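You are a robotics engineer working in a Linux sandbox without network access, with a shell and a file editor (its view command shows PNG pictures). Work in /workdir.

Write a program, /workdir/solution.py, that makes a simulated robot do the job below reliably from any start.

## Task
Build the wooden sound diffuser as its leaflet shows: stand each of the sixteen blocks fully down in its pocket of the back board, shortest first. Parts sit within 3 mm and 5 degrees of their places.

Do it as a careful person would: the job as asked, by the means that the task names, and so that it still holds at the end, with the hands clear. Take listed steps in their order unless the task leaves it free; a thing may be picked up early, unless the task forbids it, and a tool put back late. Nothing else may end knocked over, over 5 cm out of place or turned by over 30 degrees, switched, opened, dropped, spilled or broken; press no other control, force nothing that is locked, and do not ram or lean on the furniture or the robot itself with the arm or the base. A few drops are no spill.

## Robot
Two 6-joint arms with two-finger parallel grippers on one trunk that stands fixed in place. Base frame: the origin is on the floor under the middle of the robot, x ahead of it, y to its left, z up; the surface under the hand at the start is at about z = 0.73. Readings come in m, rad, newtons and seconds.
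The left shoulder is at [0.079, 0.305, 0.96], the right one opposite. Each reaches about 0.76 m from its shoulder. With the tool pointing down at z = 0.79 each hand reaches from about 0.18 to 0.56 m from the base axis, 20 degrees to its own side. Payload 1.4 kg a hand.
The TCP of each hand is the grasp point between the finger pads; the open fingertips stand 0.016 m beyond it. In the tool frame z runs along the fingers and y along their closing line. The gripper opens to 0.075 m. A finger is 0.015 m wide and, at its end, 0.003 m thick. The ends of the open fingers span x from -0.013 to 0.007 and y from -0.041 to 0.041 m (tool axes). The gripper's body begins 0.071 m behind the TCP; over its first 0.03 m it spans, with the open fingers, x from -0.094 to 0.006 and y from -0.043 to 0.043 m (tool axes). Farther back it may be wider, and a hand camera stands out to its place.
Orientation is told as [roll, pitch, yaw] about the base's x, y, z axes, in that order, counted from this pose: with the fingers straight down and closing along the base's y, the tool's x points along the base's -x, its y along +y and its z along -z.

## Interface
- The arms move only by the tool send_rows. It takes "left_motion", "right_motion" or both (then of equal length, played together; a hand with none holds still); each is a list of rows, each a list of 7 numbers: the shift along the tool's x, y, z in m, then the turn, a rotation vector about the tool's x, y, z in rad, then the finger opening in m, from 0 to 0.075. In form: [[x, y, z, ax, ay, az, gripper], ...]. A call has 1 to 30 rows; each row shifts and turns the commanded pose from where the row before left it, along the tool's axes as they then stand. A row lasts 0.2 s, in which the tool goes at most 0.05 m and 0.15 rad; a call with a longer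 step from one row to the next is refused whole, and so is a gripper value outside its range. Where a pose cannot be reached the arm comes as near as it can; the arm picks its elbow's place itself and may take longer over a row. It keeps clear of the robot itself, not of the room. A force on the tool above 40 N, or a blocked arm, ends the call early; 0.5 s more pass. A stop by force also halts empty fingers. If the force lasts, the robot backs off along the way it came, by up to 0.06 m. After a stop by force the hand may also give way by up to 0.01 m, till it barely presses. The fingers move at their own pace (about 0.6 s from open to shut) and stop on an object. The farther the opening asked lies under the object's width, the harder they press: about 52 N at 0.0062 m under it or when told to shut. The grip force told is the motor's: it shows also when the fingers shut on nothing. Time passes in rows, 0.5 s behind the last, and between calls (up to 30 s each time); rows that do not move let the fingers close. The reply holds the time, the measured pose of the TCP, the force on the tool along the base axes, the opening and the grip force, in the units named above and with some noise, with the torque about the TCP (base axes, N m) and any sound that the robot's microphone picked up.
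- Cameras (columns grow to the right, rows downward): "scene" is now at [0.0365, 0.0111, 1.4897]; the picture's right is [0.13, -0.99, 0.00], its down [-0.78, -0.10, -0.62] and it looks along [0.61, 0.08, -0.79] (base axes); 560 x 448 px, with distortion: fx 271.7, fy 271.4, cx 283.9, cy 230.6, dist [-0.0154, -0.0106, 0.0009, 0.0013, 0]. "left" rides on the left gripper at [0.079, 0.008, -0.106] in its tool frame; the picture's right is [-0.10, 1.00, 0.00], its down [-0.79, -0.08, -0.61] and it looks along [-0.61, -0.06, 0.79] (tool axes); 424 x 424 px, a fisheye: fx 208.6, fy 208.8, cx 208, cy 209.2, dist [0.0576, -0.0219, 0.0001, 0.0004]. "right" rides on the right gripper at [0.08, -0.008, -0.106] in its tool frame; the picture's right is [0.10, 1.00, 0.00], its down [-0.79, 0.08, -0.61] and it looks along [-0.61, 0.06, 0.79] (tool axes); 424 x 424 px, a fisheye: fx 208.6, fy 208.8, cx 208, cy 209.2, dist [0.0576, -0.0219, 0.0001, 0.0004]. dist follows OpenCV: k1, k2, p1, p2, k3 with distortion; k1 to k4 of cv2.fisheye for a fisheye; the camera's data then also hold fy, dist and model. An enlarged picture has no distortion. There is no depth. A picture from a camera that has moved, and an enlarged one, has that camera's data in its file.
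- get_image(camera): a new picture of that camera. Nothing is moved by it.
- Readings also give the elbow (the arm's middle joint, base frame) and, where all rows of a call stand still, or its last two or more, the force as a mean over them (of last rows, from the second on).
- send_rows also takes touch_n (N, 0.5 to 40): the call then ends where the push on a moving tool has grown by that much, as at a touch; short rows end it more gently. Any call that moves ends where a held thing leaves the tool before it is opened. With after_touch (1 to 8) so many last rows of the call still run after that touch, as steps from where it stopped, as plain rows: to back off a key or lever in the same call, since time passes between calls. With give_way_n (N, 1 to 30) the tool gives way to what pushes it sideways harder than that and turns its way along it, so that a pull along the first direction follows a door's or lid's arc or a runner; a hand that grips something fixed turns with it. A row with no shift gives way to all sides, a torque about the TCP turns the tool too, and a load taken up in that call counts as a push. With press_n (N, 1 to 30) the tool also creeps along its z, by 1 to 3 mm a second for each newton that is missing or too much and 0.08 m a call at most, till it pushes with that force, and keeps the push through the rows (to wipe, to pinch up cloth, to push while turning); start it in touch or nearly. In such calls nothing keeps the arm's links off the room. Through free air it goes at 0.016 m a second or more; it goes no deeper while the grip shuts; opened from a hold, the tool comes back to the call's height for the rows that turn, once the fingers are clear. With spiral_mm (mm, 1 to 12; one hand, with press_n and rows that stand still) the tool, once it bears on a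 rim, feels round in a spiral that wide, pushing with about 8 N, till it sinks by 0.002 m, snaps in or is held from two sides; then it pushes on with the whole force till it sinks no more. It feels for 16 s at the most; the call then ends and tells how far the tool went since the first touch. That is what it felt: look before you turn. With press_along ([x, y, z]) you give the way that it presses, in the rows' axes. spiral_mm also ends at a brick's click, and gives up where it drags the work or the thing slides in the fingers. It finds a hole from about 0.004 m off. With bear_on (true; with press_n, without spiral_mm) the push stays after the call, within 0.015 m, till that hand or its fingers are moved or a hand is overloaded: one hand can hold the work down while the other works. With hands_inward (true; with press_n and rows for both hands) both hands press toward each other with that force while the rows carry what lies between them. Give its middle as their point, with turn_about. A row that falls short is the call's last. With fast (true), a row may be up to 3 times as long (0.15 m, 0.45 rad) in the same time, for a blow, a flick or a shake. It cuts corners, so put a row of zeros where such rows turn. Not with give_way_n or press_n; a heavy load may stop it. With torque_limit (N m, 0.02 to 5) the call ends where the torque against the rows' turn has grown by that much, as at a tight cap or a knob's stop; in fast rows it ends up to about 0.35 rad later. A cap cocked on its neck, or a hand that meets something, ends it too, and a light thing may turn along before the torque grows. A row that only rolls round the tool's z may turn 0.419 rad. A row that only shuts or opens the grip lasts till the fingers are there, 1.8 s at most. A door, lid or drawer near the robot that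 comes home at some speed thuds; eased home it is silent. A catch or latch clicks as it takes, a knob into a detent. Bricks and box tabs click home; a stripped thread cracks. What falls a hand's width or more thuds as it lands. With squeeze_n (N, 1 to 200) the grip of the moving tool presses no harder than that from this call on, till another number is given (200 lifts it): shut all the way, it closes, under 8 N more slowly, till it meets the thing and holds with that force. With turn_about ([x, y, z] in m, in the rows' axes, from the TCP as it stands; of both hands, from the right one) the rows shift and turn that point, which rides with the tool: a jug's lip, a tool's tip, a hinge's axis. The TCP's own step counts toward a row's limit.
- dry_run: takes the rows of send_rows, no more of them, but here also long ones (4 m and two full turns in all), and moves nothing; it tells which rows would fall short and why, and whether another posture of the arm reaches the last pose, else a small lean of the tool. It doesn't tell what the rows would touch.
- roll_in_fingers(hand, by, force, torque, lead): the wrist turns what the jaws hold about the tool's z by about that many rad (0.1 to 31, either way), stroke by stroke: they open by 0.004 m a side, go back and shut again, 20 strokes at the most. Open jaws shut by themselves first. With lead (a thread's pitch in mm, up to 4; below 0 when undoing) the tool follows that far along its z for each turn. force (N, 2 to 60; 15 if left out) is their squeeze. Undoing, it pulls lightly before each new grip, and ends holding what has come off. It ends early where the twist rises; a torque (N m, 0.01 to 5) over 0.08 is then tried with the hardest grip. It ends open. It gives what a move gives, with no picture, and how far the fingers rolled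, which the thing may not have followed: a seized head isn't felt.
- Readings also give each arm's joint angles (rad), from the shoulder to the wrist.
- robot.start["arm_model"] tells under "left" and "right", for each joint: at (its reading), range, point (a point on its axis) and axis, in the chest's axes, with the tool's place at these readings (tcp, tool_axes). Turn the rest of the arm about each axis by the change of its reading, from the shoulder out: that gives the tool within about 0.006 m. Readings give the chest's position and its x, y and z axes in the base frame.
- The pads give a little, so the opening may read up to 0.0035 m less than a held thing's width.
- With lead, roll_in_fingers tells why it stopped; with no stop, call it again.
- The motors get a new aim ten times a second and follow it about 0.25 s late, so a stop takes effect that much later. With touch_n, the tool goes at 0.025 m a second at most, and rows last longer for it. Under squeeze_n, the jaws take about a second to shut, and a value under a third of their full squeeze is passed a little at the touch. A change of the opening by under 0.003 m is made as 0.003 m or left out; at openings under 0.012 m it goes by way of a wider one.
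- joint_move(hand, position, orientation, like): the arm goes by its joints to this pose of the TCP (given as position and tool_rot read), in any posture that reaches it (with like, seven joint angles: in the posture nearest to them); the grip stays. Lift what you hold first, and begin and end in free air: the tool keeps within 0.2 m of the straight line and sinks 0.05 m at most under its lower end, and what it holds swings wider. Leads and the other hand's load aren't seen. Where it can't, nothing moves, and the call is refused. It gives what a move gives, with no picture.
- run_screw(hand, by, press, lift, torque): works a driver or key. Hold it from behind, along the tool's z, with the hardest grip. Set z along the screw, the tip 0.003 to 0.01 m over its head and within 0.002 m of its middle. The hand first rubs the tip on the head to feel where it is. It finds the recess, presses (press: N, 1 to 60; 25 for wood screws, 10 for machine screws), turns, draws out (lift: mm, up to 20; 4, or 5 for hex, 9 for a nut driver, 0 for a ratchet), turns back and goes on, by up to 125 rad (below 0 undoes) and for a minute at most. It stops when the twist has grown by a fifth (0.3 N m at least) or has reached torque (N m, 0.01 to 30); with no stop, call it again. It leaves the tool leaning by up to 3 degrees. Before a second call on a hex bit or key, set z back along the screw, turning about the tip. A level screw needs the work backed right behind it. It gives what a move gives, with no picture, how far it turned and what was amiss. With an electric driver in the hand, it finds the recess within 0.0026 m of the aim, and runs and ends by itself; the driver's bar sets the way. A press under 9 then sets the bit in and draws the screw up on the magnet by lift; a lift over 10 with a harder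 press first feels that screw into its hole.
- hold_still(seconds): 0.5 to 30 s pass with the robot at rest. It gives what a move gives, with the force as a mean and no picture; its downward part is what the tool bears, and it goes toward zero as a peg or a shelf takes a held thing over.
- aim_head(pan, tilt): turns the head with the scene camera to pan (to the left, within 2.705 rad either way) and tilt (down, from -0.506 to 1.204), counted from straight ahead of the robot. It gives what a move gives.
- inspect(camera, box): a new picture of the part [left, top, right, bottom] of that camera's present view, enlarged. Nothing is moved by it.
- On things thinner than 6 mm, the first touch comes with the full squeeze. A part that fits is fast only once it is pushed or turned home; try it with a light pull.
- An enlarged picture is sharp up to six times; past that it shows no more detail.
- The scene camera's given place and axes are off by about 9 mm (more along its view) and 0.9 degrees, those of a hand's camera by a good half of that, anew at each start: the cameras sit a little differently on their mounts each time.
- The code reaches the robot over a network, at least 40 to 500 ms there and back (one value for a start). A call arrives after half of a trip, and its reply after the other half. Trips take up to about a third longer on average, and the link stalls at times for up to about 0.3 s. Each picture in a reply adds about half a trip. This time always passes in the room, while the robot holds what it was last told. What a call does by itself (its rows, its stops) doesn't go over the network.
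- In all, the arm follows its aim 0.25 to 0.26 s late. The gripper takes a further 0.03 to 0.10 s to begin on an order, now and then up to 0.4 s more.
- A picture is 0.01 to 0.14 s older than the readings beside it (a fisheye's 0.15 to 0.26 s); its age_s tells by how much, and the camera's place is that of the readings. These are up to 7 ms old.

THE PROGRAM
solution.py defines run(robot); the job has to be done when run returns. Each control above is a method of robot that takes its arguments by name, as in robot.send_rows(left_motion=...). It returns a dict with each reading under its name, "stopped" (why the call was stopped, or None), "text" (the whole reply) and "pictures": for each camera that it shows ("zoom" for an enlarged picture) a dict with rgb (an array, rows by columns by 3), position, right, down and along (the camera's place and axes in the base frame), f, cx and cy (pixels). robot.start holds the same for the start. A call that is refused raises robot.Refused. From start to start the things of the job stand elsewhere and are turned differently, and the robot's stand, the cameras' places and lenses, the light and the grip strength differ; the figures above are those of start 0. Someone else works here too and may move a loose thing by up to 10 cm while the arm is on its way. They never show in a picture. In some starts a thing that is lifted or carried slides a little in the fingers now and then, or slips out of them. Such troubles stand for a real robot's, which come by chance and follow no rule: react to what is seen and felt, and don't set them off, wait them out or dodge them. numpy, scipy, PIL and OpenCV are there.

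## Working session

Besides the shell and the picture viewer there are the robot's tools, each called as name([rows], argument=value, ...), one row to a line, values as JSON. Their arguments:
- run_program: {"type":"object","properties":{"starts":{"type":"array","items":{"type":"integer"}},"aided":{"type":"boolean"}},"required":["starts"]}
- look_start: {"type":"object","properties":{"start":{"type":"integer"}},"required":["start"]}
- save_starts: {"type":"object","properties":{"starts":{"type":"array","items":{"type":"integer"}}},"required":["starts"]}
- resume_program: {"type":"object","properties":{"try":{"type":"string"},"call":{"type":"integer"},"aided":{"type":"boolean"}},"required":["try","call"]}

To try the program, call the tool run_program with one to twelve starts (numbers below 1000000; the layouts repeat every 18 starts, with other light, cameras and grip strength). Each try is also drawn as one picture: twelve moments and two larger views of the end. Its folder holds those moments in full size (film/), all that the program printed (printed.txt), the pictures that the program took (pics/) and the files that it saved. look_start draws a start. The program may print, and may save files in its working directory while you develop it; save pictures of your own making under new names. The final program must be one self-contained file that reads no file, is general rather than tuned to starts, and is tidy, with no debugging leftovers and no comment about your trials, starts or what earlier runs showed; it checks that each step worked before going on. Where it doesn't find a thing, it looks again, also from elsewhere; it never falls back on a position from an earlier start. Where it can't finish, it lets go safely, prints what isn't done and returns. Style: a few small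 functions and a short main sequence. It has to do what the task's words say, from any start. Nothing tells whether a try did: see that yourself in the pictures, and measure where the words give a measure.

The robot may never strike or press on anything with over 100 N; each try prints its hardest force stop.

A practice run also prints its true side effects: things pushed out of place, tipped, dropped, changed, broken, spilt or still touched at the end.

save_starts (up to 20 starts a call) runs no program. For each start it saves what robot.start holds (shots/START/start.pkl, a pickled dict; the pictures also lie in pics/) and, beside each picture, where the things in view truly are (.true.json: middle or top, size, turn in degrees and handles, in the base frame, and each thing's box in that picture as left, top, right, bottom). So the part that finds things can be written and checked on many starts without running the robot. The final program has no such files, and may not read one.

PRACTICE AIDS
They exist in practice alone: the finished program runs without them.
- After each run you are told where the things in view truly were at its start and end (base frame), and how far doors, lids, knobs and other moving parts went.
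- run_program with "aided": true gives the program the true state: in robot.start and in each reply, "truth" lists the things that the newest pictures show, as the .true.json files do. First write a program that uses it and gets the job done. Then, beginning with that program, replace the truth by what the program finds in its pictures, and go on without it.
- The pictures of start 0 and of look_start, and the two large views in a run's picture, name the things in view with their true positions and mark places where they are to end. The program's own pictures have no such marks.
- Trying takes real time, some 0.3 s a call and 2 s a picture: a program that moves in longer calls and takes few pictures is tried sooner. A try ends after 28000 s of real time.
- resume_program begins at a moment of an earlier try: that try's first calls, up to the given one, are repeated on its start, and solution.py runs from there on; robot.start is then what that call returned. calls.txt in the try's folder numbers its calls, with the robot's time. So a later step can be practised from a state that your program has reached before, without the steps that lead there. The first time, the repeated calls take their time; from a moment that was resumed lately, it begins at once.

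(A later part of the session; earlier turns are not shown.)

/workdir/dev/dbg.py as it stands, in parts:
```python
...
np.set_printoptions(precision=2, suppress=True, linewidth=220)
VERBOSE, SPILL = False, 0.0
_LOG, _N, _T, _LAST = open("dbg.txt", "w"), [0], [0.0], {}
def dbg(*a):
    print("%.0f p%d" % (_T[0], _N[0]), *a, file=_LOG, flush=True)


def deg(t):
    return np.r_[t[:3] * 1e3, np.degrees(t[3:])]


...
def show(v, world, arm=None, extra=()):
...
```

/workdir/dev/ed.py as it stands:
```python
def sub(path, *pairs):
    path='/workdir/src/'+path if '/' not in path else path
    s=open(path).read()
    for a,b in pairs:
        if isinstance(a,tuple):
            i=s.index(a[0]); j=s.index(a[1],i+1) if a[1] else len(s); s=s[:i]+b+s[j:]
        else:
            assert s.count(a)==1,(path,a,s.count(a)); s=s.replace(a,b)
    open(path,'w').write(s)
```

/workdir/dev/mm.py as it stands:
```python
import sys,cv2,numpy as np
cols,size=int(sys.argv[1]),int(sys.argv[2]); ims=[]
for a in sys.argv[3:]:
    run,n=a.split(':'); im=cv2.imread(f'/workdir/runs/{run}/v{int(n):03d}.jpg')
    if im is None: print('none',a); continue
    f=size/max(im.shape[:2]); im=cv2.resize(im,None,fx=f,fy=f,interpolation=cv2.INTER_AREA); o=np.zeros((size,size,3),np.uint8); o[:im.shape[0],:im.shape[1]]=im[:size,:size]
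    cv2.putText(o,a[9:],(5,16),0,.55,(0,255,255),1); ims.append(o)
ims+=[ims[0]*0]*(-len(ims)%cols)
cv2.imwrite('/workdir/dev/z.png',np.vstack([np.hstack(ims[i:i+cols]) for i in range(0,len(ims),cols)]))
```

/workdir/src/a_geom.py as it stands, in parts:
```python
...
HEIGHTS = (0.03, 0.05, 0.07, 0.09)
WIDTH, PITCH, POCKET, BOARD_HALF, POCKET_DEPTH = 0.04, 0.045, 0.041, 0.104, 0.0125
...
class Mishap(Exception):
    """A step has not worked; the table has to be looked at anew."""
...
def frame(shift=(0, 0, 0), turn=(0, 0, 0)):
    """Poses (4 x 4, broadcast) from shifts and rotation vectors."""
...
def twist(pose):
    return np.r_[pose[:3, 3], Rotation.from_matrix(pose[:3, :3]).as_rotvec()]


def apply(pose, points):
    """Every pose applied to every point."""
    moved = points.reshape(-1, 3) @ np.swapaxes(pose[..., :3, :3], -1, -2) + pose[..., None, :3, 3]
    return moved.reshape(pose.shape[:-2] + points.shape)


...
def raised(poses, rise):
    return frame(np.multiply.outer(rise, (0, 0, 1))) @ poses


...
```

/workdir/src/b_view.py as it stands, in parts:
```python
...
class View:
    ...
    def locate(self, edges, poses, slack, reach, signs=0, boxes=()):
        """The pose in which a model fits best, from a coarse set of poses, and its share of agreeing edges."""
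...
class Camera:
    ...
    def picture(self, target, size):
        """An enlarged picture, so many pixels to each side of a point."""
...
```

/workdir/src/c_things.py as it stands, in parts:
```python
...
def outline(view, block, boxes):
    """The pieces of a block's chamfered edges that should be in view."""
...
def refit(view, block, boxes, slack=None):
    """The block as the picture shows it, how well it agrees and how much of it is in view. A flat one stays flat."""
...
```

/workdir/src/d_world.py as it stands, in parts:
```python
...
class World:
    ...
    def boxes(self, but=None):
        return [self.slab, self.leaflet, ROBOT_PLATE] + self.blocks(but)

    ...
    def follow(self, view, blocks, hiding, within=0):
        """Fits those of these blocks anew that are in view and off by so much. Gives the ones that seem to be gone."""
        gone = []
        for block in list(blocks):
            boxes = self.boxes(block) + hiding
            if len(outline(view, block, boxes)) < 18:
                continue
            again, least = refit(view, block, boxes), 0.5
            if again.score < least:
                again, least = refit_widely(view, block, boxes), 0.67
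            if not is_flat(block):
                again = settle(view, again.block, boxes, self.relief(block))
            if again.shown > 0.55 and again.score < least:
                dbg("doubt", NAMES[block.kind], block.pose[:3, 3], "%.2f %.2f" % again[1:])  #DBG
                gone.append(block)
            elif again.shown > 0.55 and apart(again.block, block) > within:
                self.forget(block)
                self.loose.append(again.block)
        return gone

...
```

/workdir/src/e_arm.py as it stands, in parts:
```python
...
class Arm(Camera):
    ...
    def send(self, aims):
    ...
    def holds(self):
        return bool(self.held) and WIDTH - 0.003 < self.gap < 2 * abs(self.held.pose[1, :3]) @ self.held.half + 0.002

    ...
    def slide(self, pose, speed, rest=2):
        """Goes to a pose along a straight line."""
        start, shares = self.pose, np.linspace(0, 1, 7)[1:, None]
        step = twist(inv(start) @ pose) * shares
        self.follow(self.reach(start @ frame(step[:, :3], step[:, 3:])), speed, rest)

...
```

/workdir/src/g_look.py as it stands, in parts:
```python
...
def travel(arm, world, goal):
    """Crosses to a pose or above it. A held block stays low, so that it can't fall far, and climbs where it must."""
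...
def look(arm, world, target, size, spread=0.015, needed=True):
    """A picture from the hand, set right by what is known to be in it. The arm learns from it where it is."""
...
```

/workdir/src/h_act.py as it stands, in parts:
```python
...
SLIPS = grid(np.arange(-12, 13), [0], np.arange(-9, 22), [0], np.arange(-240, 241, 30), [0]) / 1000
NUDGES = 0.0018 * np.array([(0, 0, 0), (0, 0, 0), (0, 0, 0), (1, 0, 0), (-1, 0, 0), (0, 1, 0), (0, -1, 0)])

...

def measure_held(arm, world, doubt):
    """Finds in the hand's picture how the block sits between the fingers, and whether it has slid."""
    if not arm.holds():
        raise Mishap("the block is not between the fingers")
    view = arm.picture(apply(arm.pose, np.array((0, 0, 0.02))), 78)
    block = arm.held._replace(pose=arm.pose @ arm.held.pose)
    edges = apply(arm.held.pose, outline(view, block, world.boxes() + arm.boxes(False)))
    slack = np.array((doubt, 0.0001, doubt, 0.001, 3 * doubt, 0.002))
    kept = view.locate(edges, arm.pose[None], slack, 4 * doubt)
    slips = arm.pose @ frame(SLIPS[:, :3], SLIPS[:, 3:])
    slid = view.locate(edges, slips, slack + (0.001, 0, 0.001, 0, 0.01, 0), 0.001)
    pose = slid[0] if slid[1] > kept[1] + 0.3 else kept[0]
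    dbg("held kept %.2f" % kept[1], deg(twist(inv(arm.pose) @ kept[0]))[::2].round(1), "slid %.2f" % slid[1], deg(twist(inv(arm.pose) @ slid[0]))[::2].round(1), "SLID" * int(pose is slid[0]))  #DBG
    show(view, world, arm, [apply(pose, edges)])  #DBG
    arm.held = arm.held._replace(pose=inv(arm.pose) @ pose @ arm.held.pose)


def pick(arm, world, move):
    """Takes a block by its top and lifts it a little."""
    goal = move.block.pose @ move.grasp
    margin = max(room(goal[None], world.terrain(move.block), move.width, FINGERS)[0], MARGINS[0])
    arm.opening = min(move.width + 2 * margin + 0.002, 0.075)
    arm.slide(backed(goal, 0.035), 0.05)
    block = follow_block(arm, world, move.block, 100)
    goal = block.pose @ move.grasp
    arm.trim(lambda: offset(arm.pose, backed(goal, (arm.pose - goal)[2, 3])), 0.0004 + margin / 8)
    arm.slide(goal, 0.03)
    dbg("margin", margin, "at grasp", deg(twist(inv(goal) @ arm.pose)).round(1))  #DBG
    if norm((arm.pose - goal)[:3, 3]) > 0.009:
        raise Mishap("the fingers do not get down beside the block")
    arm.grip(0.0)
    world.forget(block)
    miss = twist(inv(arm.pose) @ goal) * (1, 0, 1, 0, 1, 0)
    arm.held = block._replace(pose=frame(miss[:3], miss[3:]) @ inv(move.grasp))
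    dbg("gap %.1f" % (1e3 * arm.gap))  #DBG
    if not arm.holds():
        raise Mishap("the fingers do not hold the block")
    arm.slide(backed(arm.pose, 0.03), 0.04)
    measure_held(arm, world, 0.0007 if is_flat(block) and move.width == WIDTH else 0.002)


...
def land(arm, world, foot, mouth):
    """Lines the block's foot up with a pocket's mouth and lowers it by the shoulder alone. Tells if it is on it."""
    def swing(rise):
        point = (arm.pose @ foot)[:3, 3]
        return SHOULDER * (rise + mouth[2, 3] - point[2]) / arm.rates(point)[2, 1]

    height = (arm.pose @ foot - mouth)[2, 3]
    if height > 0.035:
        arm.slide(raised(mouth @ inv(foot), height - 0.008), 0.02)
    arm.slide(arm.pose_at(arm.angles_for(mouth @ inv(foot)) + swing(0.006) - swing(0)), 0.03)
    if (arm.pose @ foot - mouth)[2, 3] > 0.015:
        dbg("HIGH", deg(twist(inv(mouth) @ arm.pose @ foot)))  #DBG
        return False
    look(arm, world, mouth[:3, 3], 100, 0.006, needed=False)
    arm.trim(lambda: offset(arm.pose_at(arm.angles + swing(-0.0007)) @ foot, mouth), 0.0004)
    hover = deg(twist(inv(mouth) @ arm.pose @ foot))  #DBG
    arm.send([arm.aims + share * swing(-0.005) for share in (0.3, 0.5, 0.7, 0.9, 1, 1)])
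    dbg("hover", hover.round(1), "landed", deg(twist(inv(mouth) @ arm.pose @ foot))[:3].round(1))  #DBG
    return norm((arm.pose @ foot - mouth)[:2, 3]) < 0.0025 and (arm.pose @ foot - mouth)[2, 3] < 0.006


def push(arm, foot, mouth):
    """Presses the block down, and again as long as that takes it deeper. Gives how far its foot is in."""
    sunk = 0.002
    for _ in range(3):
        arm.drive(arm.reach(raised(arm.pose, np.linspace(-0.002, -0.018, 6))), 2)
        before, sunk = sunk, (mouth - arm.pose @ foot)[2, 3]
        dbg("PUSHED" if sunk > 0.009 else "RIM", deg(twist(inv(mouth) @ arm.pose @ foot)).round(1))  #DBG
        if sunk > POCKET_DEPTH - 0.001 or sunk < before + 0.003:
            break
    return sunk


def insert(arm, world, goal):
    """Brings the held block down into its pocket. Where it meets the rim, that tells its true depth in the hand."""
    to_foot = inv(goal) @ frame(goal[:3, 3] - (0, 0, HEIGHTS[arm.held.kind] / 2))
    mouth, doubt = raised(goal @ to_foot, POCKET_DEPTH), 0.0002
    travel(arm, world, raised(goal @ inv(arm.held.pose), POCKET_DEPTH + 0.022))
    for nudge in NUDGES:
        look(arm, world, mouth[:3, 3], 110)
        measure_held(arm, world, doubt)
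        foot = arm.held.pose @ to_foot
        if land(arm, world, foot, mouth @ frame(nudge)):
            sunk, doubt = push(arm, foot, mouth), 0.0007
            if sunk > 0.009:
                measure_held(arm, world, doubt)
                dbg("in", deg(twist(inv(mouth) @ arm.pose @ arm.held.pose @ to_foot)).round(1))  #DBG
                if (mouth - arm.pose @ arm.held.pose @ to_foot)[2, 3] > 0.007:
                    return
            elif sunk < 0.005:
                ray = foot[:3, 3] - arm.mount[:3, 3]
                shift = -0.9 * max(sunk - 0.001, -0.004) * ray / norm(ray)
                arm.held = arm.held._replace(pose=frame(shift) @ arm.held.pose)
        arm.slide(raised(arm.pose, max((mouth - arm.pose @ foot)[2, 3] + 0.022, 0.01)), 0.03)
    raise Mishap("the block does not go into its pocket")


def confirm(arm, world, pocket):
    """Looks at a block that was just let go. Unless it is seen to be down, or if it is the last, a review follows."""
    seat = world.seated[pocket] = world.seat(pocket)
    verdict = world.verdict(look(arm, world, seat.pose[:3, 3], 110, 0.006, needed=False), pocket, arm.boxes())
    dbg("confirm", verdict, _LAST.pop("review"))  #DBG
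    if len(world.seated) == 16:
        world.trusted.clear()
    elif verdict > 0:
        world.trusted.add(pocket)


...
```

```bash
cd /workdir && cat > dev/st.py <<'E'
import glob,re,sys,numpy as np
np.set_printoptions(precision=1,suppress=True,linewidth=200)
nums=lambda s:[float(x) for x in re.findall(r'-?\d+\.?\d*(?:e-?\d+)?',s)]
A=[]
for f in sorted(sum([glob.glob(f'/workdir/runs/{p}*/dbg.txt') for p in sys.argv[1:]],[])):
    att=0
    for l in open(f):
        w=l.split(None,2)[2]
        if w.startswith('MOVE'): att=0; kind=w.split()[1][0]; lean=nums(w[w.index('lean'):])[0]
        elif w.startswith('held'): h=nums(w); sl='SLID' in w
        elif w.startswith('hover'): v=nums(w); A.append(dict(f=f.split('/')[-2],t=l.split()[0],att=att,kind=kind,lean=lean,h=h,sl=sl,hov=v[:3],land=v[6:9],p=[])); att+=1
        elif w.startswith(('RIM','PUSHED')): A[-1]['p'].append(nums(w)[:3])
        elif w.startswith('in ['): A[-1]['in']=nums(w)
ok=lambda a:bool(a['p']) and a['p'][-1][2]<-6.5
if __name__=='__main__':
  for k in range(7):
    B=[a for a in A if a['att']==k]; print('att',k,len(B),'ok',sum(map(ok,B)),'noland',sum(not a['p'] for a in B))
  print('sunk hist',np.histogram([-a['p'][-1][2] for a in A if a['p']],np.arange(-1,18))[0])
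  F=[a for a in A if a['att']==0 and a['p']]
  for lo,hi in ((-1,.01),(.01,.08),(.08,.15),(.15,.22),(.22,.301),(.301,1)):
    B=[a for a in F if lo<=a['h'][4]-a['h'][0]<hi]; print('diff',lo,len(B),'fail',sum(not ok(a) for a in B))
  for k in 'potd':
    B=[a for a in F if a['kind']==k]; G=[a for a in B if ok(a) and not a['sl']]; z=np.array([a['p'][-1][2]+12.5 for a in G]); s=np.array([a['h'][6]-a['h'][2] for a in G]); m=abs(s)<5
    print(k,len(B),'fail',sum(not ok(a) for a in B),'seat z %.2f+-%.2f'%(z.mean(),z.std()),'slid dz %.2f+-%.2f corr %.2f'%(s[m].mean(),s[m].std(),np.corrcoef(z[m],s[m])[0,1]),'land',np.mean([a['land'] for a in G],0),np.std([a['land'] for a in G],0))
  for a in F:
    if not ok(a): print(a['f'][-2:],a['t'],a['kind'],int(a['lean']),'k%.2f s%.2f'%(a['h'][0],a['h'][4]),a['h'][5:8],'SL'*a['sl'],'land',a['land'],'push',a['p'][-1])
E
python dev/st.py 021 022
```

```text
att 0 260 ok 234 noland 1
att 1 27 ok 16 noland 1
att 2 12 ok 6 noland 1
att 3 7 ok 2 noland 0
att 4 5 ok 2 noland 2
att 5 4 ok 0 noland 1
att 6 4 ok 0 noland 2
sunk hist [  2   4  12  15  14   3   1   0   2   2   0   0  10  81 137  28   0   0]
diff -1 73 fail 3
diff 0.01 55 fail 5
diff 0.08 64 fail 7
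diff 0.15 43 fail 5
diff 0.22 17 fail 3
diff 0.301 7 fail 2
p 64 fail 10 seat z -0.53+-0.77 slid dz 0.06+-1.41 corr 0.18 land [-0.3 -0.1 -1.8] [0.4 0.4 1.1]
o 64 fail 3 seat z -0.86+-0.61 slid dz -0.11+-0.55 corr 0.40 land [-0.2 -0.  -1.7] [0.4 0.4 0.7]
t 65 fail 5 seat z -0.82+-0.58 slid dz -0.21+-0.86 corr 0.48 land [-0.1 -0.1 -1.6] [0.5 0.4 0.9]
d 66 fail 7 seat z -0.51+-0.55 slid dz 0.15+-0.84 corr 0.33 land [ 0.   0.  -1.7] [0.5 0.5 1. ]
40 454 o -25 k1.00 s1.00 [-0.6, 0.5, 1.7]  land [-1.5, -0.4, -2.6] push [-2.0, -0.0, -3.1]
40 600 o 10 k0.68 s1.00 [0.9, -1.5, 0.9] SL land [-0.4, -0.9, -2.5] push [1.5, -0.7, -3.6]
40 722 t 15 k0.82 s0.95 [-0.3, -1.3, 0.7]  land [-0.8, -1.6, -2.4] push [-0.1, -2.2, -3.2]
43 85 p 20 k0.68 s1.00 [-1.8, 2.3, -2.2] SL land [-0.6, -0.0, -0.7] push [-0.9, 0.9, -1.5]
43 343 p 25 k0.86 s0.95 [-2.9, 4.8, -1.7]  land [0.0, -0.1, -0.3] push [-1.1, 0.1, -2.2]
54 1001 d 35 k0.86 s0.93 [-0.6, 0.3, 0.7]  land [-0.0, -0.4, 0.2] push [5.4, -3.0, -0.8]
55 156 p -5 k0.82 s1.00 [0.9, -1.6, -1.0]  land [-1.5, -0.5, -2.9] push [-0.7, -0.9, -4.7]
56 100 p 20 k0.95 s1.00 [-0.1, -0.7, 1.3]  land [-1.2, -0.9, -2.3] push [-0.4, -1.8, -3.3]
57 720 t 30 k0.95 s1.00 [-0.3, 0.0, 0.5]  land [0.4, 0.1, -0.0] push [1.1, -0.6, -1.0]
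57 886 t 45 k0.94 s1.00 [0.8, -0.9, -0.9]  land [1.2, 1.0, 0.2] push [0.2, 2.5, -1.7]
59 787 d 35 k0.64 s0.86 [-0.1, -0.4, 1.6]  land [0.6, 0.8, 0.8] push [3.6, 0.2, 0.1]
60 185 p 35 k0.95 s0.95 [-0.6, 1.1, 0.0]  land [0.6, 0.5, 0.6] push [1.5, 5.5, -1.1]
60 840 d 15 k0.73 s1.00 [1.6, -3.1, -0.6]  land [-0.4, -0.3, -2.2] push [2.5, -1.0, -4.5]
62 125 p 20 k0.86 s1.00 [0.5, 0.4, -2.3]  land [0.6, 0.3, 2.1] push [3.8, 1.4, -2.5]
62 191 p 3 k0.82 s0.95 [2.2, -2.9, 1.2]  land [-0.4, 0.3, -2.7] push [0.3, 0.6, -3.5]
62 855 d 25 k0.79 s1.00 [-0.5, -0.2, 1.1]  land [-0.3, 0.3, -0.3] push [1.0, 0.6, -1.4]
64 62 p 15 k0.90 s0.95 [-0.1, 0.1, 0.3]  land [-1.3, 0.6, -2.9] push [-0.7, 0.9, -4.1]
64 373 o 30 k0.86 s1.00 [-0.6, 0.3, 1.2]  land [-0.2, -0.6, -0.3] push [1.4, 0.9, -2.6]
64 664 d 15 k0.77 s0.95 [2.8, -3.8, -1.7]  land [-1.1, -0.8, -2.7] push [3.1, -1.1, -5.0]
65 181 p 3 k0.90 s1.00 [-1.2, 3.1, -2.2]  land [0.7, -0.1, -0.5] push [0.3, -0.7, -2.2]
65 292 p 35 k0.86 s0.95 [-1.7, 2.7, -0.9]  land [-0.0, 0.2, -1.4] push [0.2, 0.3, -2.3]
65 665 t 10 k0.68 s0.95 [-1.7, 0.1, 1.7]  land [-1.3, -0.7, -2.8] push [-1.1, -0.5, -3.7]
65 876 d 25 k1.00 s1.00 [0.5, -0.5, 0.3]  land [-0.4, -0.2, -0.0] push [3.2, -1.3, -1.6]
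71 573 t 15 k0.80 s1.00 [0.9, -1.4, -0.4]  land [-1.0, 1.0, -1.9] push [-0.6, 1.2, -3.1]
71 895 d 30 k0.71 s1.00 [-0.2, -1.1, -0.1]  land [0.1, -1.2, 0.9] push [0.6, -2.8, -3.1]
```

```bash
cd /workdir && f(){ dev/lg 022_start$1 | awk -v a=$2 -v b=$3 '$1>=a && $1<=b' | grep -v "travel\|trim\|gap\|held\|hover\|review\|PUSHED\|confirm\| in " | cut -c1-125; echo; }; f 54 269 305; f 57 335 385; f 65 322 335; f 65 470 486;  f 62 790 835; python dev/mm.py 4 400 022_start54:59 022_start57:72 022_start60:64 022_start65:62 022_start65:95 022_start59:49 022_start62:151 022_start56:43
```

```text
269 p53 MISHAP the block does not go into its pocket
272 p54 look right score 0.88 fix [4.7 -3.9 0.3 0.5 0.3 0.1]
276 p55 set down [4.1 -2.2 1.2 -0.3 -1. 0.]
287 p57 survey 2 14 {} 
287 p57 MOVE pale right 3 1.1 [0.6 -0.12 0.74] lean 25 [0.5 -0.1]
293 p58 look right score 0.81 fix [-1.4 0.7 0.9 -0.1 -0. -0.]
296 p59 look right score 0.26 fix [0. -0. 0. 0. 0. 0.]
296 p59 doubt pale [0.6 -0.13 0.74] 0.18 1.00
296 p59 LOST pale [0.6 -0.13 0.74]
296 p59 MISHAP the block is no longer where it was
303 p63 survey 2 14 {} 
303 p63 MOVE pale right 3 0.9 [0.58 -0.2 0.74] lean 15 [0.5 -0.1]

337 p65 survey 6 10 {} 
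337 p65 MOVE dark right None 2.4 [0.54 -0.17 0.77] lean 20 [0.39 -0.17]
344 p66 look right score 0.89 fix [0.4 0.2 -1.6 -0.5 0.3 0.]
346 p67 look right score 0.91 fix [0.1 0.8 -0.5 0.1 -0.1 0.]
352 p67 margin 0.016 at grasp [-2.4 1.8 -1.3 -0.5 -0.4 0.1]
361 p69 look right score 0.88 fix [-0.3 -3.1 -1.2 0.9 0.3 0.4]
366 p70 set down [-0.9 1.5 -0.2 0.3 0.1 0.3]
376 p71 doubt orange [0.61 -0.17 0.75] 0.22 1.00
376 p72 doubt orange [0.61 -0.17 0.75] 0.12 1.00
376 p72 LOST orange [0.61 -0.17 0.75]
376 p75 survey 6 10 {} 
376 p75 MOVE orange right 10 1.3 [0.57 -0.23 0.76] lean 25 [0.44 -0.02]
384 p76 look right score 0.90 fix [2.4 2.1 -0. -1.1 0.5 -0.3]

323 p61 look right score 0.84 fix [3. 1. -1.2 -0.1 -0.1 0.2]
326 p62 look right score 0.87 fix [-0.9 0.4 -0.2 0.2 0.1 0.]
326 p62 doubt orange [0.33 -0.31 0.76] 0.46 0.88
326 p62 LOST orange [0.33 -0.31 0.76]
326 p62 MISHAP the block is no longer where it was
332 p66 survey 4 12 {} 
332 p66 MOVE orange right 7 0.9 [0.33 -0.31 0.76] lean 15 [0.45 -0.11]

473 p94 look right score 0.82 fix [1.8 3.9 -1.7 0.3 0.7 -0.5]
477 p95 look right score 0.59 fix [0.6 -0.6 1. -0.2 -0.1 -0.1]
477 p95 doubt orange [0.55 -0.27 0.75] 0.15 1.00
477 p95 LOST orange [0.55 -0.27 0.75]
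477 p95 MISHAP the block is no longer where it was
483 p99 survey 7 9 {} 
483 p99 MOVE orange right 10 1.1 [0.55 -0.21 0.76] lean 15 [0.41 -0.07]

790 p147 survey 13 3 {} 
790 p147 MOVE dark left 13 0.8 [0.34 0.2 0.77] lean 15 [0.35 -0.03]
794 p148 look left score 0.90 fix [0. -0. -2.4 0.5 -0.4 -0.2]
796 p149 look left score 0.89 fix [-0.1 -1.7 0.3 0.2 -0.1 0.3]
799 p149 margin 0.016 at grasp [-1. -0.6 1.1 0.2 0. 0.2]
806 p150 RESET [1.5 -0.2 0.1 0. 0.3 -0.]
814 p154 survey 13 3 {} 
814 p154 MOVE dark left 0 1.0 [0.4 0.15 0.77] lean 25 [0.48 0.01]
820 p155 look left score 0.91 fix [-1. 0.8 0.3 -0.3 -0.2 -0.2]
822 p156 look left score 0.90 fix [0.8 -1.4 -0.5 -0. 0.2 0.1]
827 p156 margin 0.016 at grasp [-0.5 -1.6 -0.9 0.1 0. -0.1]
834 p158 look left score 0.81 fix [-1.2 0.5 3.8 -0. -0.1 -0.2]

none 022_start57:72
none 022_start62:151[ WARN:0@0.041] global loadsave.cpp:275 findDecoder imread_('/workdir/runs/022_start57/v072.jpg'): can't open/read file: check file path/integrity
[ WARN:0@0.061] global loadsave.cpp:275 findDecoder imread_('/workdir/runs/022_start62/v151.jpg'): can't open/read file: check file path/integrity
```

View /workdir/dev/z.png

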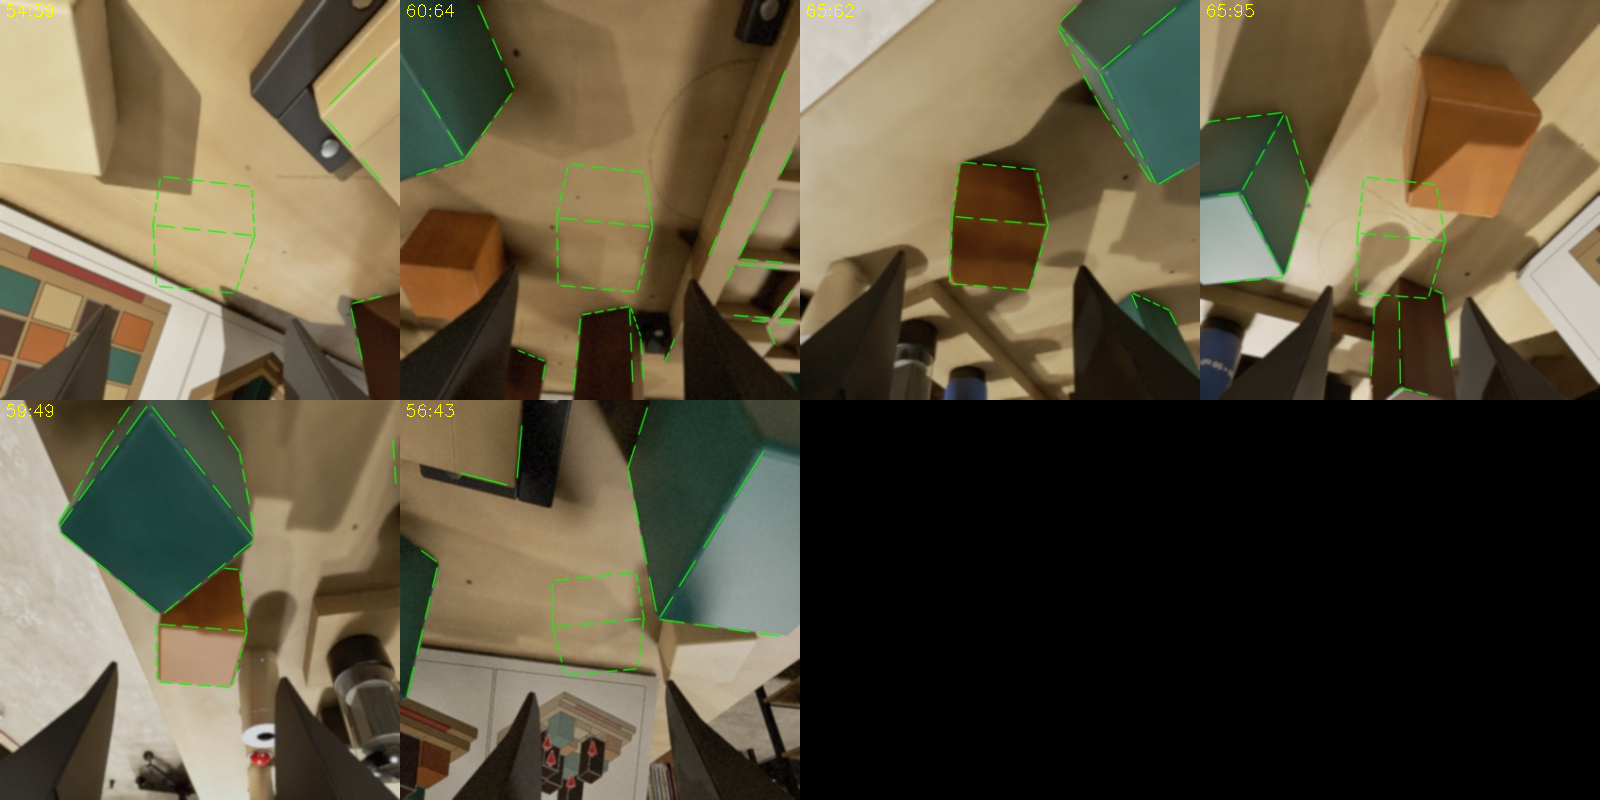

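```bash
cd /workdir/dev && cat > t2.py <<'E'
from ed import sub
sub('d_world.py',('again, least = refit(view, block, boxes), 0.5','again, least = refit(view, block, boxes), 0.42'))
sub('h_act.py',
(('def measure_held','def pick'),'''def measure_held(arm, world, doubt, lead=0.25):
    """Finds in the hand's picture how the block sits between the fingers. It has slid if that fits better by a lead."""
    if not arm.holds():
        raise Mishap("the block is not between the fingers")
    view = arm.picture(apply(arm.pose, np.array((0, 0, 0.02))), 78)
    block = arm.held._replace(pose=arm.pose @ arm.held.pose)
    edges = apply(arm.held.pose, outline(view, block, world.boxes() + arm.boxes(False)))
    if len(edges) < 8:
        return
    slack = np.array((doubt, 0.0001, doubt, 0.001, 3 * doubt, 0.002))
    kept = view.locate(edges, arm.pose[None], slack, 4 * doubt)
    slips = arm.pose @ frame(SLIPS[:, :3], SLIPS[:, 3:])
    slid = view.locate(edges, slips, slack + (0.001, 0, 0.001, 0, 0.01, 0), 0.001)
    pose = slid[0] if slid[1] > kept[1] + lead else kept[0]
    dbg("held kept %.2f" % kept[1], deg(twist(inv(arm.pose) @ kept[0]))[::2].round(1), "slid %.2f" % slid[1], deg(twist(inv(arm.pose) @ slid[0]))[::2].round(1), "SLID" * int(pose is slid[0]))  #DBG
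    show(view, world, arm, [apply(pose, edges)])  #DBG
    arm.held = arm.held._replace(pose=inv(arm.pose) @ pose @ arm.held.pose)


'''),
('''    arm.send([arm.aims + share * swing(-0.005) for share in (0.3, 0.5, 0.7, 0.9, 1, 1)])
    dbg("hover", hover.round(1), "landed", deg(twist(inv(mouth) @ arm.pose @ foot))[:3].round(1))  #DBG
''','''    zs = []  #DBG
    for _ in range(3):
        if (arm.pose @ foot - mouth)[2, 3] > -0.001:
            arm.send([arm.aims + share * swing(-0.005) for share in (0.3, 0.5, 0.7, 0.9, 1, 1)])
            zs.append(round(1e3 * float((arm.pose @ foot - mouth)[2, 3]), 1))  #DBG
    dbg("hover", hover.round(1), "landed", deg(twist(inv(mouth) @ arm.pose @ foot))[:3].round(1), zs)  #DBG
'''),
('''dbg("PUSHED" if sunk > 0.009''','''dbg("PUSHED" if sunk > CAUGHT'''),
(('def insert','def confirm'),'''def insert(arm, world, goal):
    """Brings the held block down into its pocket. Where it meets the rim, that tells its true depth in the hand."""
    to_foot = inv(goal) @ frame(goal[:3, 3] - (0, 0, HEIGHTS[arm.held.kind] / 2))
    mouth, on_rim = raised(goal @ to_foot, POCKET_DEPTH), None

    def depth(tool):
        return (mouth - tool @ arm.held.pose @ to_foot)[2, 3]

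    travel(arm, world, raised(goal @ inv(arm.held.pose), POCKET_DEPTH + 0.022))
    for nudge in NUDGES:
        look(arm, world, mouth[:3, 3], 110)
        if on_rim is None:
            measure_held(arm, world, 0.0004)
        else:
            measure_held(arm, world, 0.0007, 0.07)
            ray = (arm.held.pose @ to_foot - arm.mount)[:3, 3]
            shift = 0.6 * np.clip(0.0015 - depth(on_rim), -0.003, 0.003) * ray / norm(ray)
            dbg("contact depth %.1f" % (1e3 * depth(on_rim)))  #DBG
            arm.held = arm.held._replace(pose=frame(shift) @ arm.held.pose)
        if land(arm, world, arm.held.pose @ to_foot, mouth @ frame(nudge)):
            if push(arm, arm.held.pose @ to_foot, mouth) > CAUGHT:
                measure_held(arm, world, 0.0007, 0.35)
                dbg("in", deg(twist(inv(mouth) @ arm.pose @ arm.held.pose @ to_foot)).round(1))  #DBG
                if depth(arm.pose) > CAUGHT - 0.001:
                    return
            on_rim = arm.pose
        arm.slide(raised(arm.pose, max(depth(arm.pose) + 0.022, 0.01)), 0.03)
    raise Mishap("the block does not go into its pocket")


'''),
('''NUDGES = ''','''CAUGHT = 0.0065  # a foot that has sunk so far is past the chamfers
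NUDGES = '''))
E
python t2.py; cd ..; sed -i 's/VERBOSE, SPILL = False, 0.0/VERBOSE, SPILL = False, 0.14/' dev/dbg.py; python dev/build.py
```

```text
1584 lines
```

run_program(starts=[72,76,78,81,84,87], aided=true)

```text
start 72: the program ran to its end; ended at 343 s after 152 calls; force stops 0; side effects: none; picture: runs/023_start72/film.png
truly, at the start (base frame, m): pale diffuser block middle [0.551, -0.213, 0.745], turned 97.0 degrees; pale diffuser block middle [0.586, -0.146, 0.745], turned -133.0 degrees; pale diffuser block middle [0.306, 0.13, 0.745], turned -100.0 degrees; pale diffuser block middle [0.592, -0.324, 0.745], turned 144.0 degrees; orange diffuser block middle [0.592, 0.196, 0.755], turned 45.0 degrees; orange diffuser block middle [0.454, -0.336, 0.755], turned 69.0 degrees; orange diffuser block middle [0.293, -0.2, 0.755], turned 63.0 degrees; orange diffuser block middle [0.327, 0.224, 0.755], turned -82.0 degrees; teal diffuser block middle [0.488, 0.133, 0.765], turned -56.0 degrees; teal diffuser block middle [0.46, -0.266, 0.765], turned -25.0 degrees; teal diffuser block middle [0.319, -0.296, 0.765], turned 146.0 degrees; teal diffuser block middle [0.494, 0.214, 0.765], turned 100.0 degrees; dark diffuser block middle [0.376, -0.213, 0.775], turned -95.0 degrees; dark diffuser block middle [0.562, 0.122, 0.775], turned -144.0 degrees; dark diffuser block middle [0.378, 0.118, 0.775], turned 22.0 degrees; dark diffuser block middle [0.574, 0.005, 0.775], turned -111.0 degrees
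truly, at the end (base frame, m): pale diffuser block middle [0.443, 0.02, 0.76], turned -89.0 degrees; pale diffuser block middle [0.487, -0.114, 0.76], turned 180.0 degrees; pale diffuser block middle [0.397, -0.024, 0.76], turned -90.0 degrees; pale diffuser block middle [0.441, -0.066, 0.774], turned 134.0 degrees; orange diffuser block middle [0.592, 0.196, 0.755], turned 45.0 degrees; orange diffuser block middle [0.454, -0.336, 0.755], turned 69.0 degrees; orange diffuser block middle [0.293, -0.2, 0.755], turned 63.0 degrees; orange diffuser block middle [0.327, 0.224, 0.755], turned -82.0 degrees; teal diffuser block middle [0.488, 0.133, 0.765], turned -56.0 degrees; teal diffuser block middle [0.46, -0.266, 0.765], turned -25.0 degrees; teal diffuser block middle [0.319, -0.296, 0.765], turned 146.0 degrees; teal diffuser block middle [0.494, 0.214, 0.765], turned 100.0 degrees; dark diffuser block middle [0.376, -0.213, 0.775], turned -95.0 degrees; dark diffuser block middle [0.562, 0.122, 0.775], turned -144.0 degrees; dark diffuser block middle [0.378, 0.118, 0.775], turned 22.0 degrees; dark diffuser block middle [0.574, 0.005, 0.775], turned -111.0 degrees
Trying anew: test drop.
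Trying anew: there is no room for the hand.
Trying anew: the block is no longer where it was.
Not done: pockets still empty: pale 1, orange 4, teal 4, dark 4

start 76: the program ran to its end; ended at 244 s after 149 calls; force stops 0; side effects: none; picture: runs/023_start76/film.png
truly, at the start (base frame, m): pale diffuser block middle [0.344, -0.193, 0.745], turned -12.0 degrees; pale diffuser block middle [0.474, 0.177, 0.745], turned 137.0 degrees; pale diffuser block middle [0.315, 0.114, 0.745], turned -38.0 degrees; pale diffuser block middle [0.476, -0.212, 0.745], turned -31.0 degrees; orange diffuser block middle [0.383, 0.12, 0.755], turned -91.0 degrees; orange diffuser block middle [0.182, -0.228, 0.755], turned -156.0 degrees; orange diffuser block middle [0.184, -0.373, 0.755], turned 0.0 degrees; orange diffuser block middle [0.488, 0.01, 0.755], turned -90.0 degrees; teal diffuser block middle [0.477, -0.085, 0.765], turned 156.0 degrees; teal diffuser block middle [0.504, -0.301, 0.765], turned 82.0 degrees; teal diffuser block middle [0.253, -0.207, 0.765], turned -138.0 degrees; teal diffuser block middle [0.477, 0.094, 0.765], turned 132.0 degrees; dark diffuser block middle [0.248, -0.331, 0.775], turned 111.0 degrees; dark diffuser block middle [0.387, 0.185, 0.775], turned -88.0 degrees; dark diffuser block middle [0.234, 0.143, 0.775], turned -19.0 degrees; dark diffuser block middle [0.411, -0.265, 0.775], turned -179.0 degrees
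truly, at the end (base frame, m): pale diffuser block middle [0.387, 0.02, 0.76], turned 90.0 degrees; pale diffuser block middle [0.253, -0.024, 0.76], turned 90.0 degrees; pale diffuser block middle [0.319, 0.046, 0.773], turned -81.0 degrees; pale diffuser block middle [0.342, -0.114, 0.76], turned -90.0 degrees; orange diffuser block middle [0.383, 0.12, 0.755], turned -91.0 degrees; orange diffuser block middle [0.182, -0.228, 0.755], turned -156.0 degrees; orange diffuser block middle [0.184, -0.373, 0.755], turned 0.0 degrees; orange diffuser block middle [0.488, 0.01, 0.755], turned -90.0 degrees; teal diffuser block middle [0.477, -0.085, 0.765], turned 156.0 degrees; teal diffuser block middle [0.504, -0.301, 0.765], turned 82.0 degrees; teal diffuser block middle [0.253, -0.207, 0.765], turned -138.0 degrees; teal diffuser block middle [0.477, 0.094, 0.765], turned 132.0 degrees; dark diffuser block middle [0.248, -0.331, 0.775], turned 111.0 degrees; dark diffuser block middle [0.387, 0.185, 0.775], turned -88.0 degrees; dark diffuser block middle [0.234, 0.143, 0.775], turned -19.0 degrees; dark diffuser block middle [0.411, -0.265, 0.775], turned -179.0 degrees
Trying anew: test drop.
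Not done: pockets still empty: pale 1, orange 4, teal 4, dark 4

start 78: the program ran to its end; ended at 411 s after 216 calls; force stops 0; side effects: none; picture: runs/023_start78/film.png
truly, at the start (base frame, m): pale diffuser block middle [0.45, -0.273, 0.745], turned -147.0 degrees; pale diffuser block middle [0.469, 0.2, 0.745], turned -80.0 degrees; pale diffuser block middle [0.283, 0.118, 0.745], turned 66.0 degrees; pale diffuser block middle [0.372, -0.305, 0.745], turned -65.0 degrees; orange diffuser block middle [0.307, 0.186, 0.755], turned 5.0 degrees; orange diffuser block middle [0.358, -0.208, 0.755], turned -90.0 degrees; orange diffuser block middle [0.241, -0.206, 0.755], turned 5.0 degrees; orange diffuser block middle [0.501, 0.12, 0.755], turned -126.0 degrees; teal diffuser block middle [0.537, 0.203, 0.765], turned 98.0 degrees; teal diffuser block middle [0.226, -0.295, 0.765], turned -60.0 degrees; teal diffuser block middle [0.297, -0.277, 0.765], turned 112.0 degrees; teal diffuser block middle [0.52, 0.002, 0.765], turned 22.0 degrees; dark diffuser block middle [0.465, -0.193, 0.775], turned 111.0 degrees; dark diffuser block middle [0.378, 0.193, 0.775], turned 26.0 degrees; dark diffuser block middle [0.428, 0.129, 0.775], turned 171.0 degrees; dark diffuser block middle [0.529, -0.275, 0.775], turned 56.0 degrees
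truly, at the end (base frame, m): pale diffuser block middle [0.437, 0.02, 0.76], turned 180.0 degrees; pale diffuser block middle [0.432, 0.202, 0.745], turned -19.0 degrees; pale diffuser block middle [0.393, -0.114, 0.76], turned 90.0 degrees; pale diffuser block middle [0.348, -0.069, 0.76], turned 0.0 degrees; orange diffuser block middle [0.307, 0.186, 0.755], turned 5.0 degrees; orange diffuser block middle [0.358, -0.208, 0.755], turned -90.0 degrees; orange diffuser block middle [0.241, -0.206, 0.755], turned 5.0 degrees; orange diffuser block middle [0.501, 0.12, 0.755], turned -126.0 degrees; teal diffuser block middle [0.537, 0.203, 0.765], turned 98.0 degrees; teal diffuser block middle [0.226, -0.295, 0.765], turned -60.0 degrees; teal diffuser block middle [0.297, -0.277, 0.765], turned 112.0 degrees; teal diffuser block middle [0.52, 0.002, 0.765], turned 22.0 degrees; dark diffuser block middle [0.465, -0.193, 0.775], turned 111.0 degrees; dark diffuser block middle [0.378, 0.193, 0.775], turned 26.0 degrees; dark diffuser block middle [0.428, 0.129, 0.775], turned 171.0 degrees; dark diffuser block middle [0.529, -0.275, 0.775], turned 56.0 degrees
Trying anew: test drop.
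Trying anew: test drop.
Trying anew: the fingers do not hold the block.
Trying anew: test drop.
Not done: pockets still empty: pale 1, orange 4, teal 4, dark 4

start 81: the program ran to its end; ended at 549 s after 314 calls; force stops 0; side effects: none; picture: runs/023_start81/film.png
truly, at the start (base frame, m): pale diffuser block middle [0.629, -0.182, 0.745], turned 57.0 degrees; pale diffuser block middle [0.425, 0.113, 0.745], turned -79.0 degrees; pale diffuser block middle [0.336, 0.185, 0.745], turned 86.0 degrees; pale diffuser block middle [0.638, -0.107, 0.745], turned 40.0 degrees; orange diffuser block middle [0.318, 0.121, 0.755], turned 52.0 degrees; orange diffuser block middle [0.481, -0.291, 0.755], turned 84.0 degrees; orange diffuser block middle [0.542, -0.217, 0.755], turned -128.0 degrees; orange diffuser block middle [0.614, -0.021, 0.755], turned 3.0 degrees; teal diffuser block middle [0.487, 0.112, 0.765], turned -99.0 degrees; teal diffuser block middle [0.399, -0.216, 0.765], turned -173.0 degrees; teal diffuser block middle [0.4, -0.287, 0.765], turned -49.0 degrees; teal diffuser block middle [0.618, 0.071, 0.765], turned -172.0 degrees; dark diffuser block middle [0.466, -0.204, 0.775], turned -102.0 degrees; dark diffuser block middle [0.535, 0.202, 0.775], turned 13.0 degrees; dark diffuser block middle [0.405, 0.193, 0.775], turned 100.0 degrees; dark diffuser block middle [0.612, -0.305, 0.775], turned 87.0 degrees
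truly, at the end (base frame, m): pale diffuser block middle [0.448, -0.024, 0.76], turned 0.0 degrees; pale diffuser block middle [0.538, -0.114, 0.76], turned 0.0 degrees; pale diffuser block middle [0.409, -0.074, 0.773], turned 157.0 degrees; pale diffuser block middle [0.493, 0.02, 0.76], turned 0.0 degrees; orange diffuser block middle [0.318, 0.121, 0.755], turned 52.0 degrees; orange diffuser block middle [0.481, -0.291, 0.755], turned 84.0 degrees; orange diffuser block middle [0.542, -0.217, 0.755], turned -128.0 degrees; orange diffuser block middle [0.614, -0.021, 0.755], turned 3.0 degrees; teal diffuser block middle [0.487, 0.112, 0.765], turned -99.0 degrees; teal diffuser block middle [0.399, -0.216, 0.765], turned -173.0 degrees; teal diffuser block middle [0.4, -0.287, 0.765], turned -49.0 degrees; teal diffuser block middle [0.618, 0.071, 0.765], turned -172.0 degrees; dark diffuser block middle [0.542, -0.3, 0.775], turned -90.0 degrees; dark diffuser block middle [0.535, 0.202, 0.775], turned 13.0 degrees; dark diffuser block middle [0.45, 0.197, 0.775], turned 90.0 degrees; dark diffuser block middle [0.612, -0.305, 0.775], turned 87.0 degrees
Trying anew: test drop.
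Trying anew: the block does not go into its pocket.
Trying anew: the block does not go into its pocket.
Trying anew: the block does not go into its pocket.
Not done: pockets still empty: pale 1, orange 4, teal 4, dark 4

start 84: the program ran to its end; ended at 1258 s after 640 calls; force stops 0; side effects: none; picture: runs/023_start84/film.png
truly, at the start (base frame, m): pale diffuser block middle [0.382, -0.229, 0.745], turned 117.0 degrees; pale diffuser block middle [0.371, 0.2, 0.745], turned -89.0 degrees; pale diffuser block middle [0.243, 0.207, 0.745], turned 42.0 degrees; pale diffuser block middle [0.535, -0.147, 0.745], turned 142.0 degrees; orange diffuser block middle [0.498, 0.121, 0.755], turned -72.0 degrees; orange diffuser block middle [0.249, -0.312, 0.755], turned 46.0 degrees; orange diffuser block middle [0.521, -0.32, 0.755], turned 95.0 degrees; orange diffuser block middle [0.536, 0.02, 0.755], turned 65.0 degrees; teal diffuser block middle [0.518, 0.206, 0.765], turned 30.0 degrees; teal diffuser block middle [0.256, -0.215, 0.765], turned 102.0 degrees; teal diffuser block middle [0.399, -0.33, 0.765], turned -108.0 degrees; teal diffuser block middle [0.387, 0.139, 0.765], turned 92.0 degrees; dark diffuser block middle [0.494, -0.252, 0.775], turned -173.0 degrees; dark diffuser block middle [0.324, 0.123, 0.775], turned -103.0 degrees; dark diffuser block middle [0.228, 0.13, 0.775], turned -91.0 degrees; dark diffuser block middle [0.544, -0.052, 0.775], turned -82.0 degrees
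truly, at the end (base frame, m): pale diffuser block middle [0.348, -0.024, 0.76], turned 180.0 degrees; pale diffuser block middle [0.303, -0.07, 0.76], turned -90.0 degrees; pale diffuser block middle [0.393, 0.02, 0.76], turned 0.0 degrees; pale diffuser block middle [0.438, -0.114, 0.76], turned 90.0 degrees; orange diffuser block middle [0.438, -0.025, 0.77], turned 0.0 degrees; orange diffuser block middle [0.303, 0.021, 0.77], turned 90.0 degrees; orange diffuser block middle [0.394, -0.114, 0.77], turned 180.0 degrees; orange diffuser block middle [0.348, -0.069, 0.77], turned 90.0 degrees; teal diffuser block middle [0.348, 0.02, 0.78], turned 0.0 degrees; teal diffuser block middle [0.303, -0.114, 0.78], turned 90.0 degrees; teal diffuser block middle [0.438, -0.069, 0.78], turned -90.0 degrees; teal diffuser block middle [0.393, -0.025, 0.78], turned 90.0 degrees; dark diffuser block middle [0.393, -0.069, 0.79], turned 180.0 degrees; dark diffuser block middle [0.438, 0.021, 0.79], turned -90.0 degrees; dark diffuser block middle [0.304, -0.025, 0.79], turned 180.0 degrees; dark diffuser block middle [0.352, -0.113, 0.792], turned -90.0 degrees
Trying anew: the block is no longer where it was.
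Trying anew: test drop.
Trying anew: stopped in row 9 (left hand): the held thing left the tool; the commanded pose is now the measured one.
Trying anew: test drop.
All sixteen blocks are in their pockets.

start 87: the program ran to its end; ended at 863 s after 522 calls; force stops 0; side effects: none; picture: runs/023_start87/film.png
truly, at the start (base frame, m): pale diffuser block middle [0.352, -0.144, 0.745], turned -82.0 degrees; pale diffuser block middle [0.359, 0.25, 0.745], turned -34.0 degrees; pale diffuser block middle [0.284, 0.226, 0.745], turned 117.0 degrees; pale diffuser block middle [0.233, -0.171, 0.745], turned 3.0 degrees; orange diffuser block middle [0.49, 0.244, 0.755], turned 33.0 degrees; orange diffuser block middle [0.386, -0.233, 0.755], turned 136.0 degrees; orange diffuser block middle [0.189, -0.258, 0.755], turned -10.0 degrees; orange diffuser block middle [0.473, 0.004, 0.755], turned 140.0 degrees; teal diffuser block middle [0.412, 0.169, 0.765], turned -30.0 degrees; teal diffuser block middle [0.491, -0.108, 0.765], turned 155.0 degrees; teal diffuser block middle [0.29, -0.227, 0.765], turned 87.0 degrees; teal diffuser block middle [0.491, 0.126, 0.765], turned 155.0 degrees; dark diffuser block middle [0.48, -0.188, 0.775], turned 49.0 degrees; dark diffuser block middle [0.333, 0.156, 0.775], turned 133.0 degrees; dark diffuser block middle [0.197, 0.182, 0.775], turned -25.0 degrees; dark diffuser block middle [0.482, -0.276, 0.775], turned 142.0 degrees
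truly, at the end (base frame, m): pale diffuser block middle [0.253, -0.019, 0.76], turned -90.0 degrees; pale diffuser block middle [0.388, -0.064, 0.76], turned -90.0 degrees; pale diffuser block middle [0.343, 0.07, 0.76], turned 90.0 degrees; pale diffuser block middle [0.298, 0.026, 0.76], turned -90.0 degrees; orange diffuser block middle [0.388, 0.025, 0.77], turned 90.0 degrees; orange diffuser block middle [0.253, 0.07, 0.77], turned -90.0 degrees; orange diffuser block middle [0.298, -0.019, 0.77], turned 90.0 degrees; orange diffuser block middle [0.342, -0.064, 0.77], turned -180.0 degrees; teal diffuser block middle [0.298, 0.07, 0.78], turned 0.0 degrees; teal diffuser block middle [0.342, 0.026, 0.78], turned 180.0 degrees; teal diffuser block middle [0.388, -0.02, 0.78], turned -91.0 degrees; teal diffuser block middle [0.253, -0.064, 0.78], turned 90.0 degrees; dark diffuser block middle [0.298, -0.064, 0.79], turned 0.0 degrees; dark diffuser block middle [0.387, 0.07, 0.79], turned 179.0 degrees; dark diffuser block middle [0.253, 0.025, 0.79], turned 0.0 degrees; dark diffuser block middle [0.342, -0.019, 0.79], turned 180.0 degrees
Trying anew: test drop.
All sixteen blocks are in their pockets.
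```

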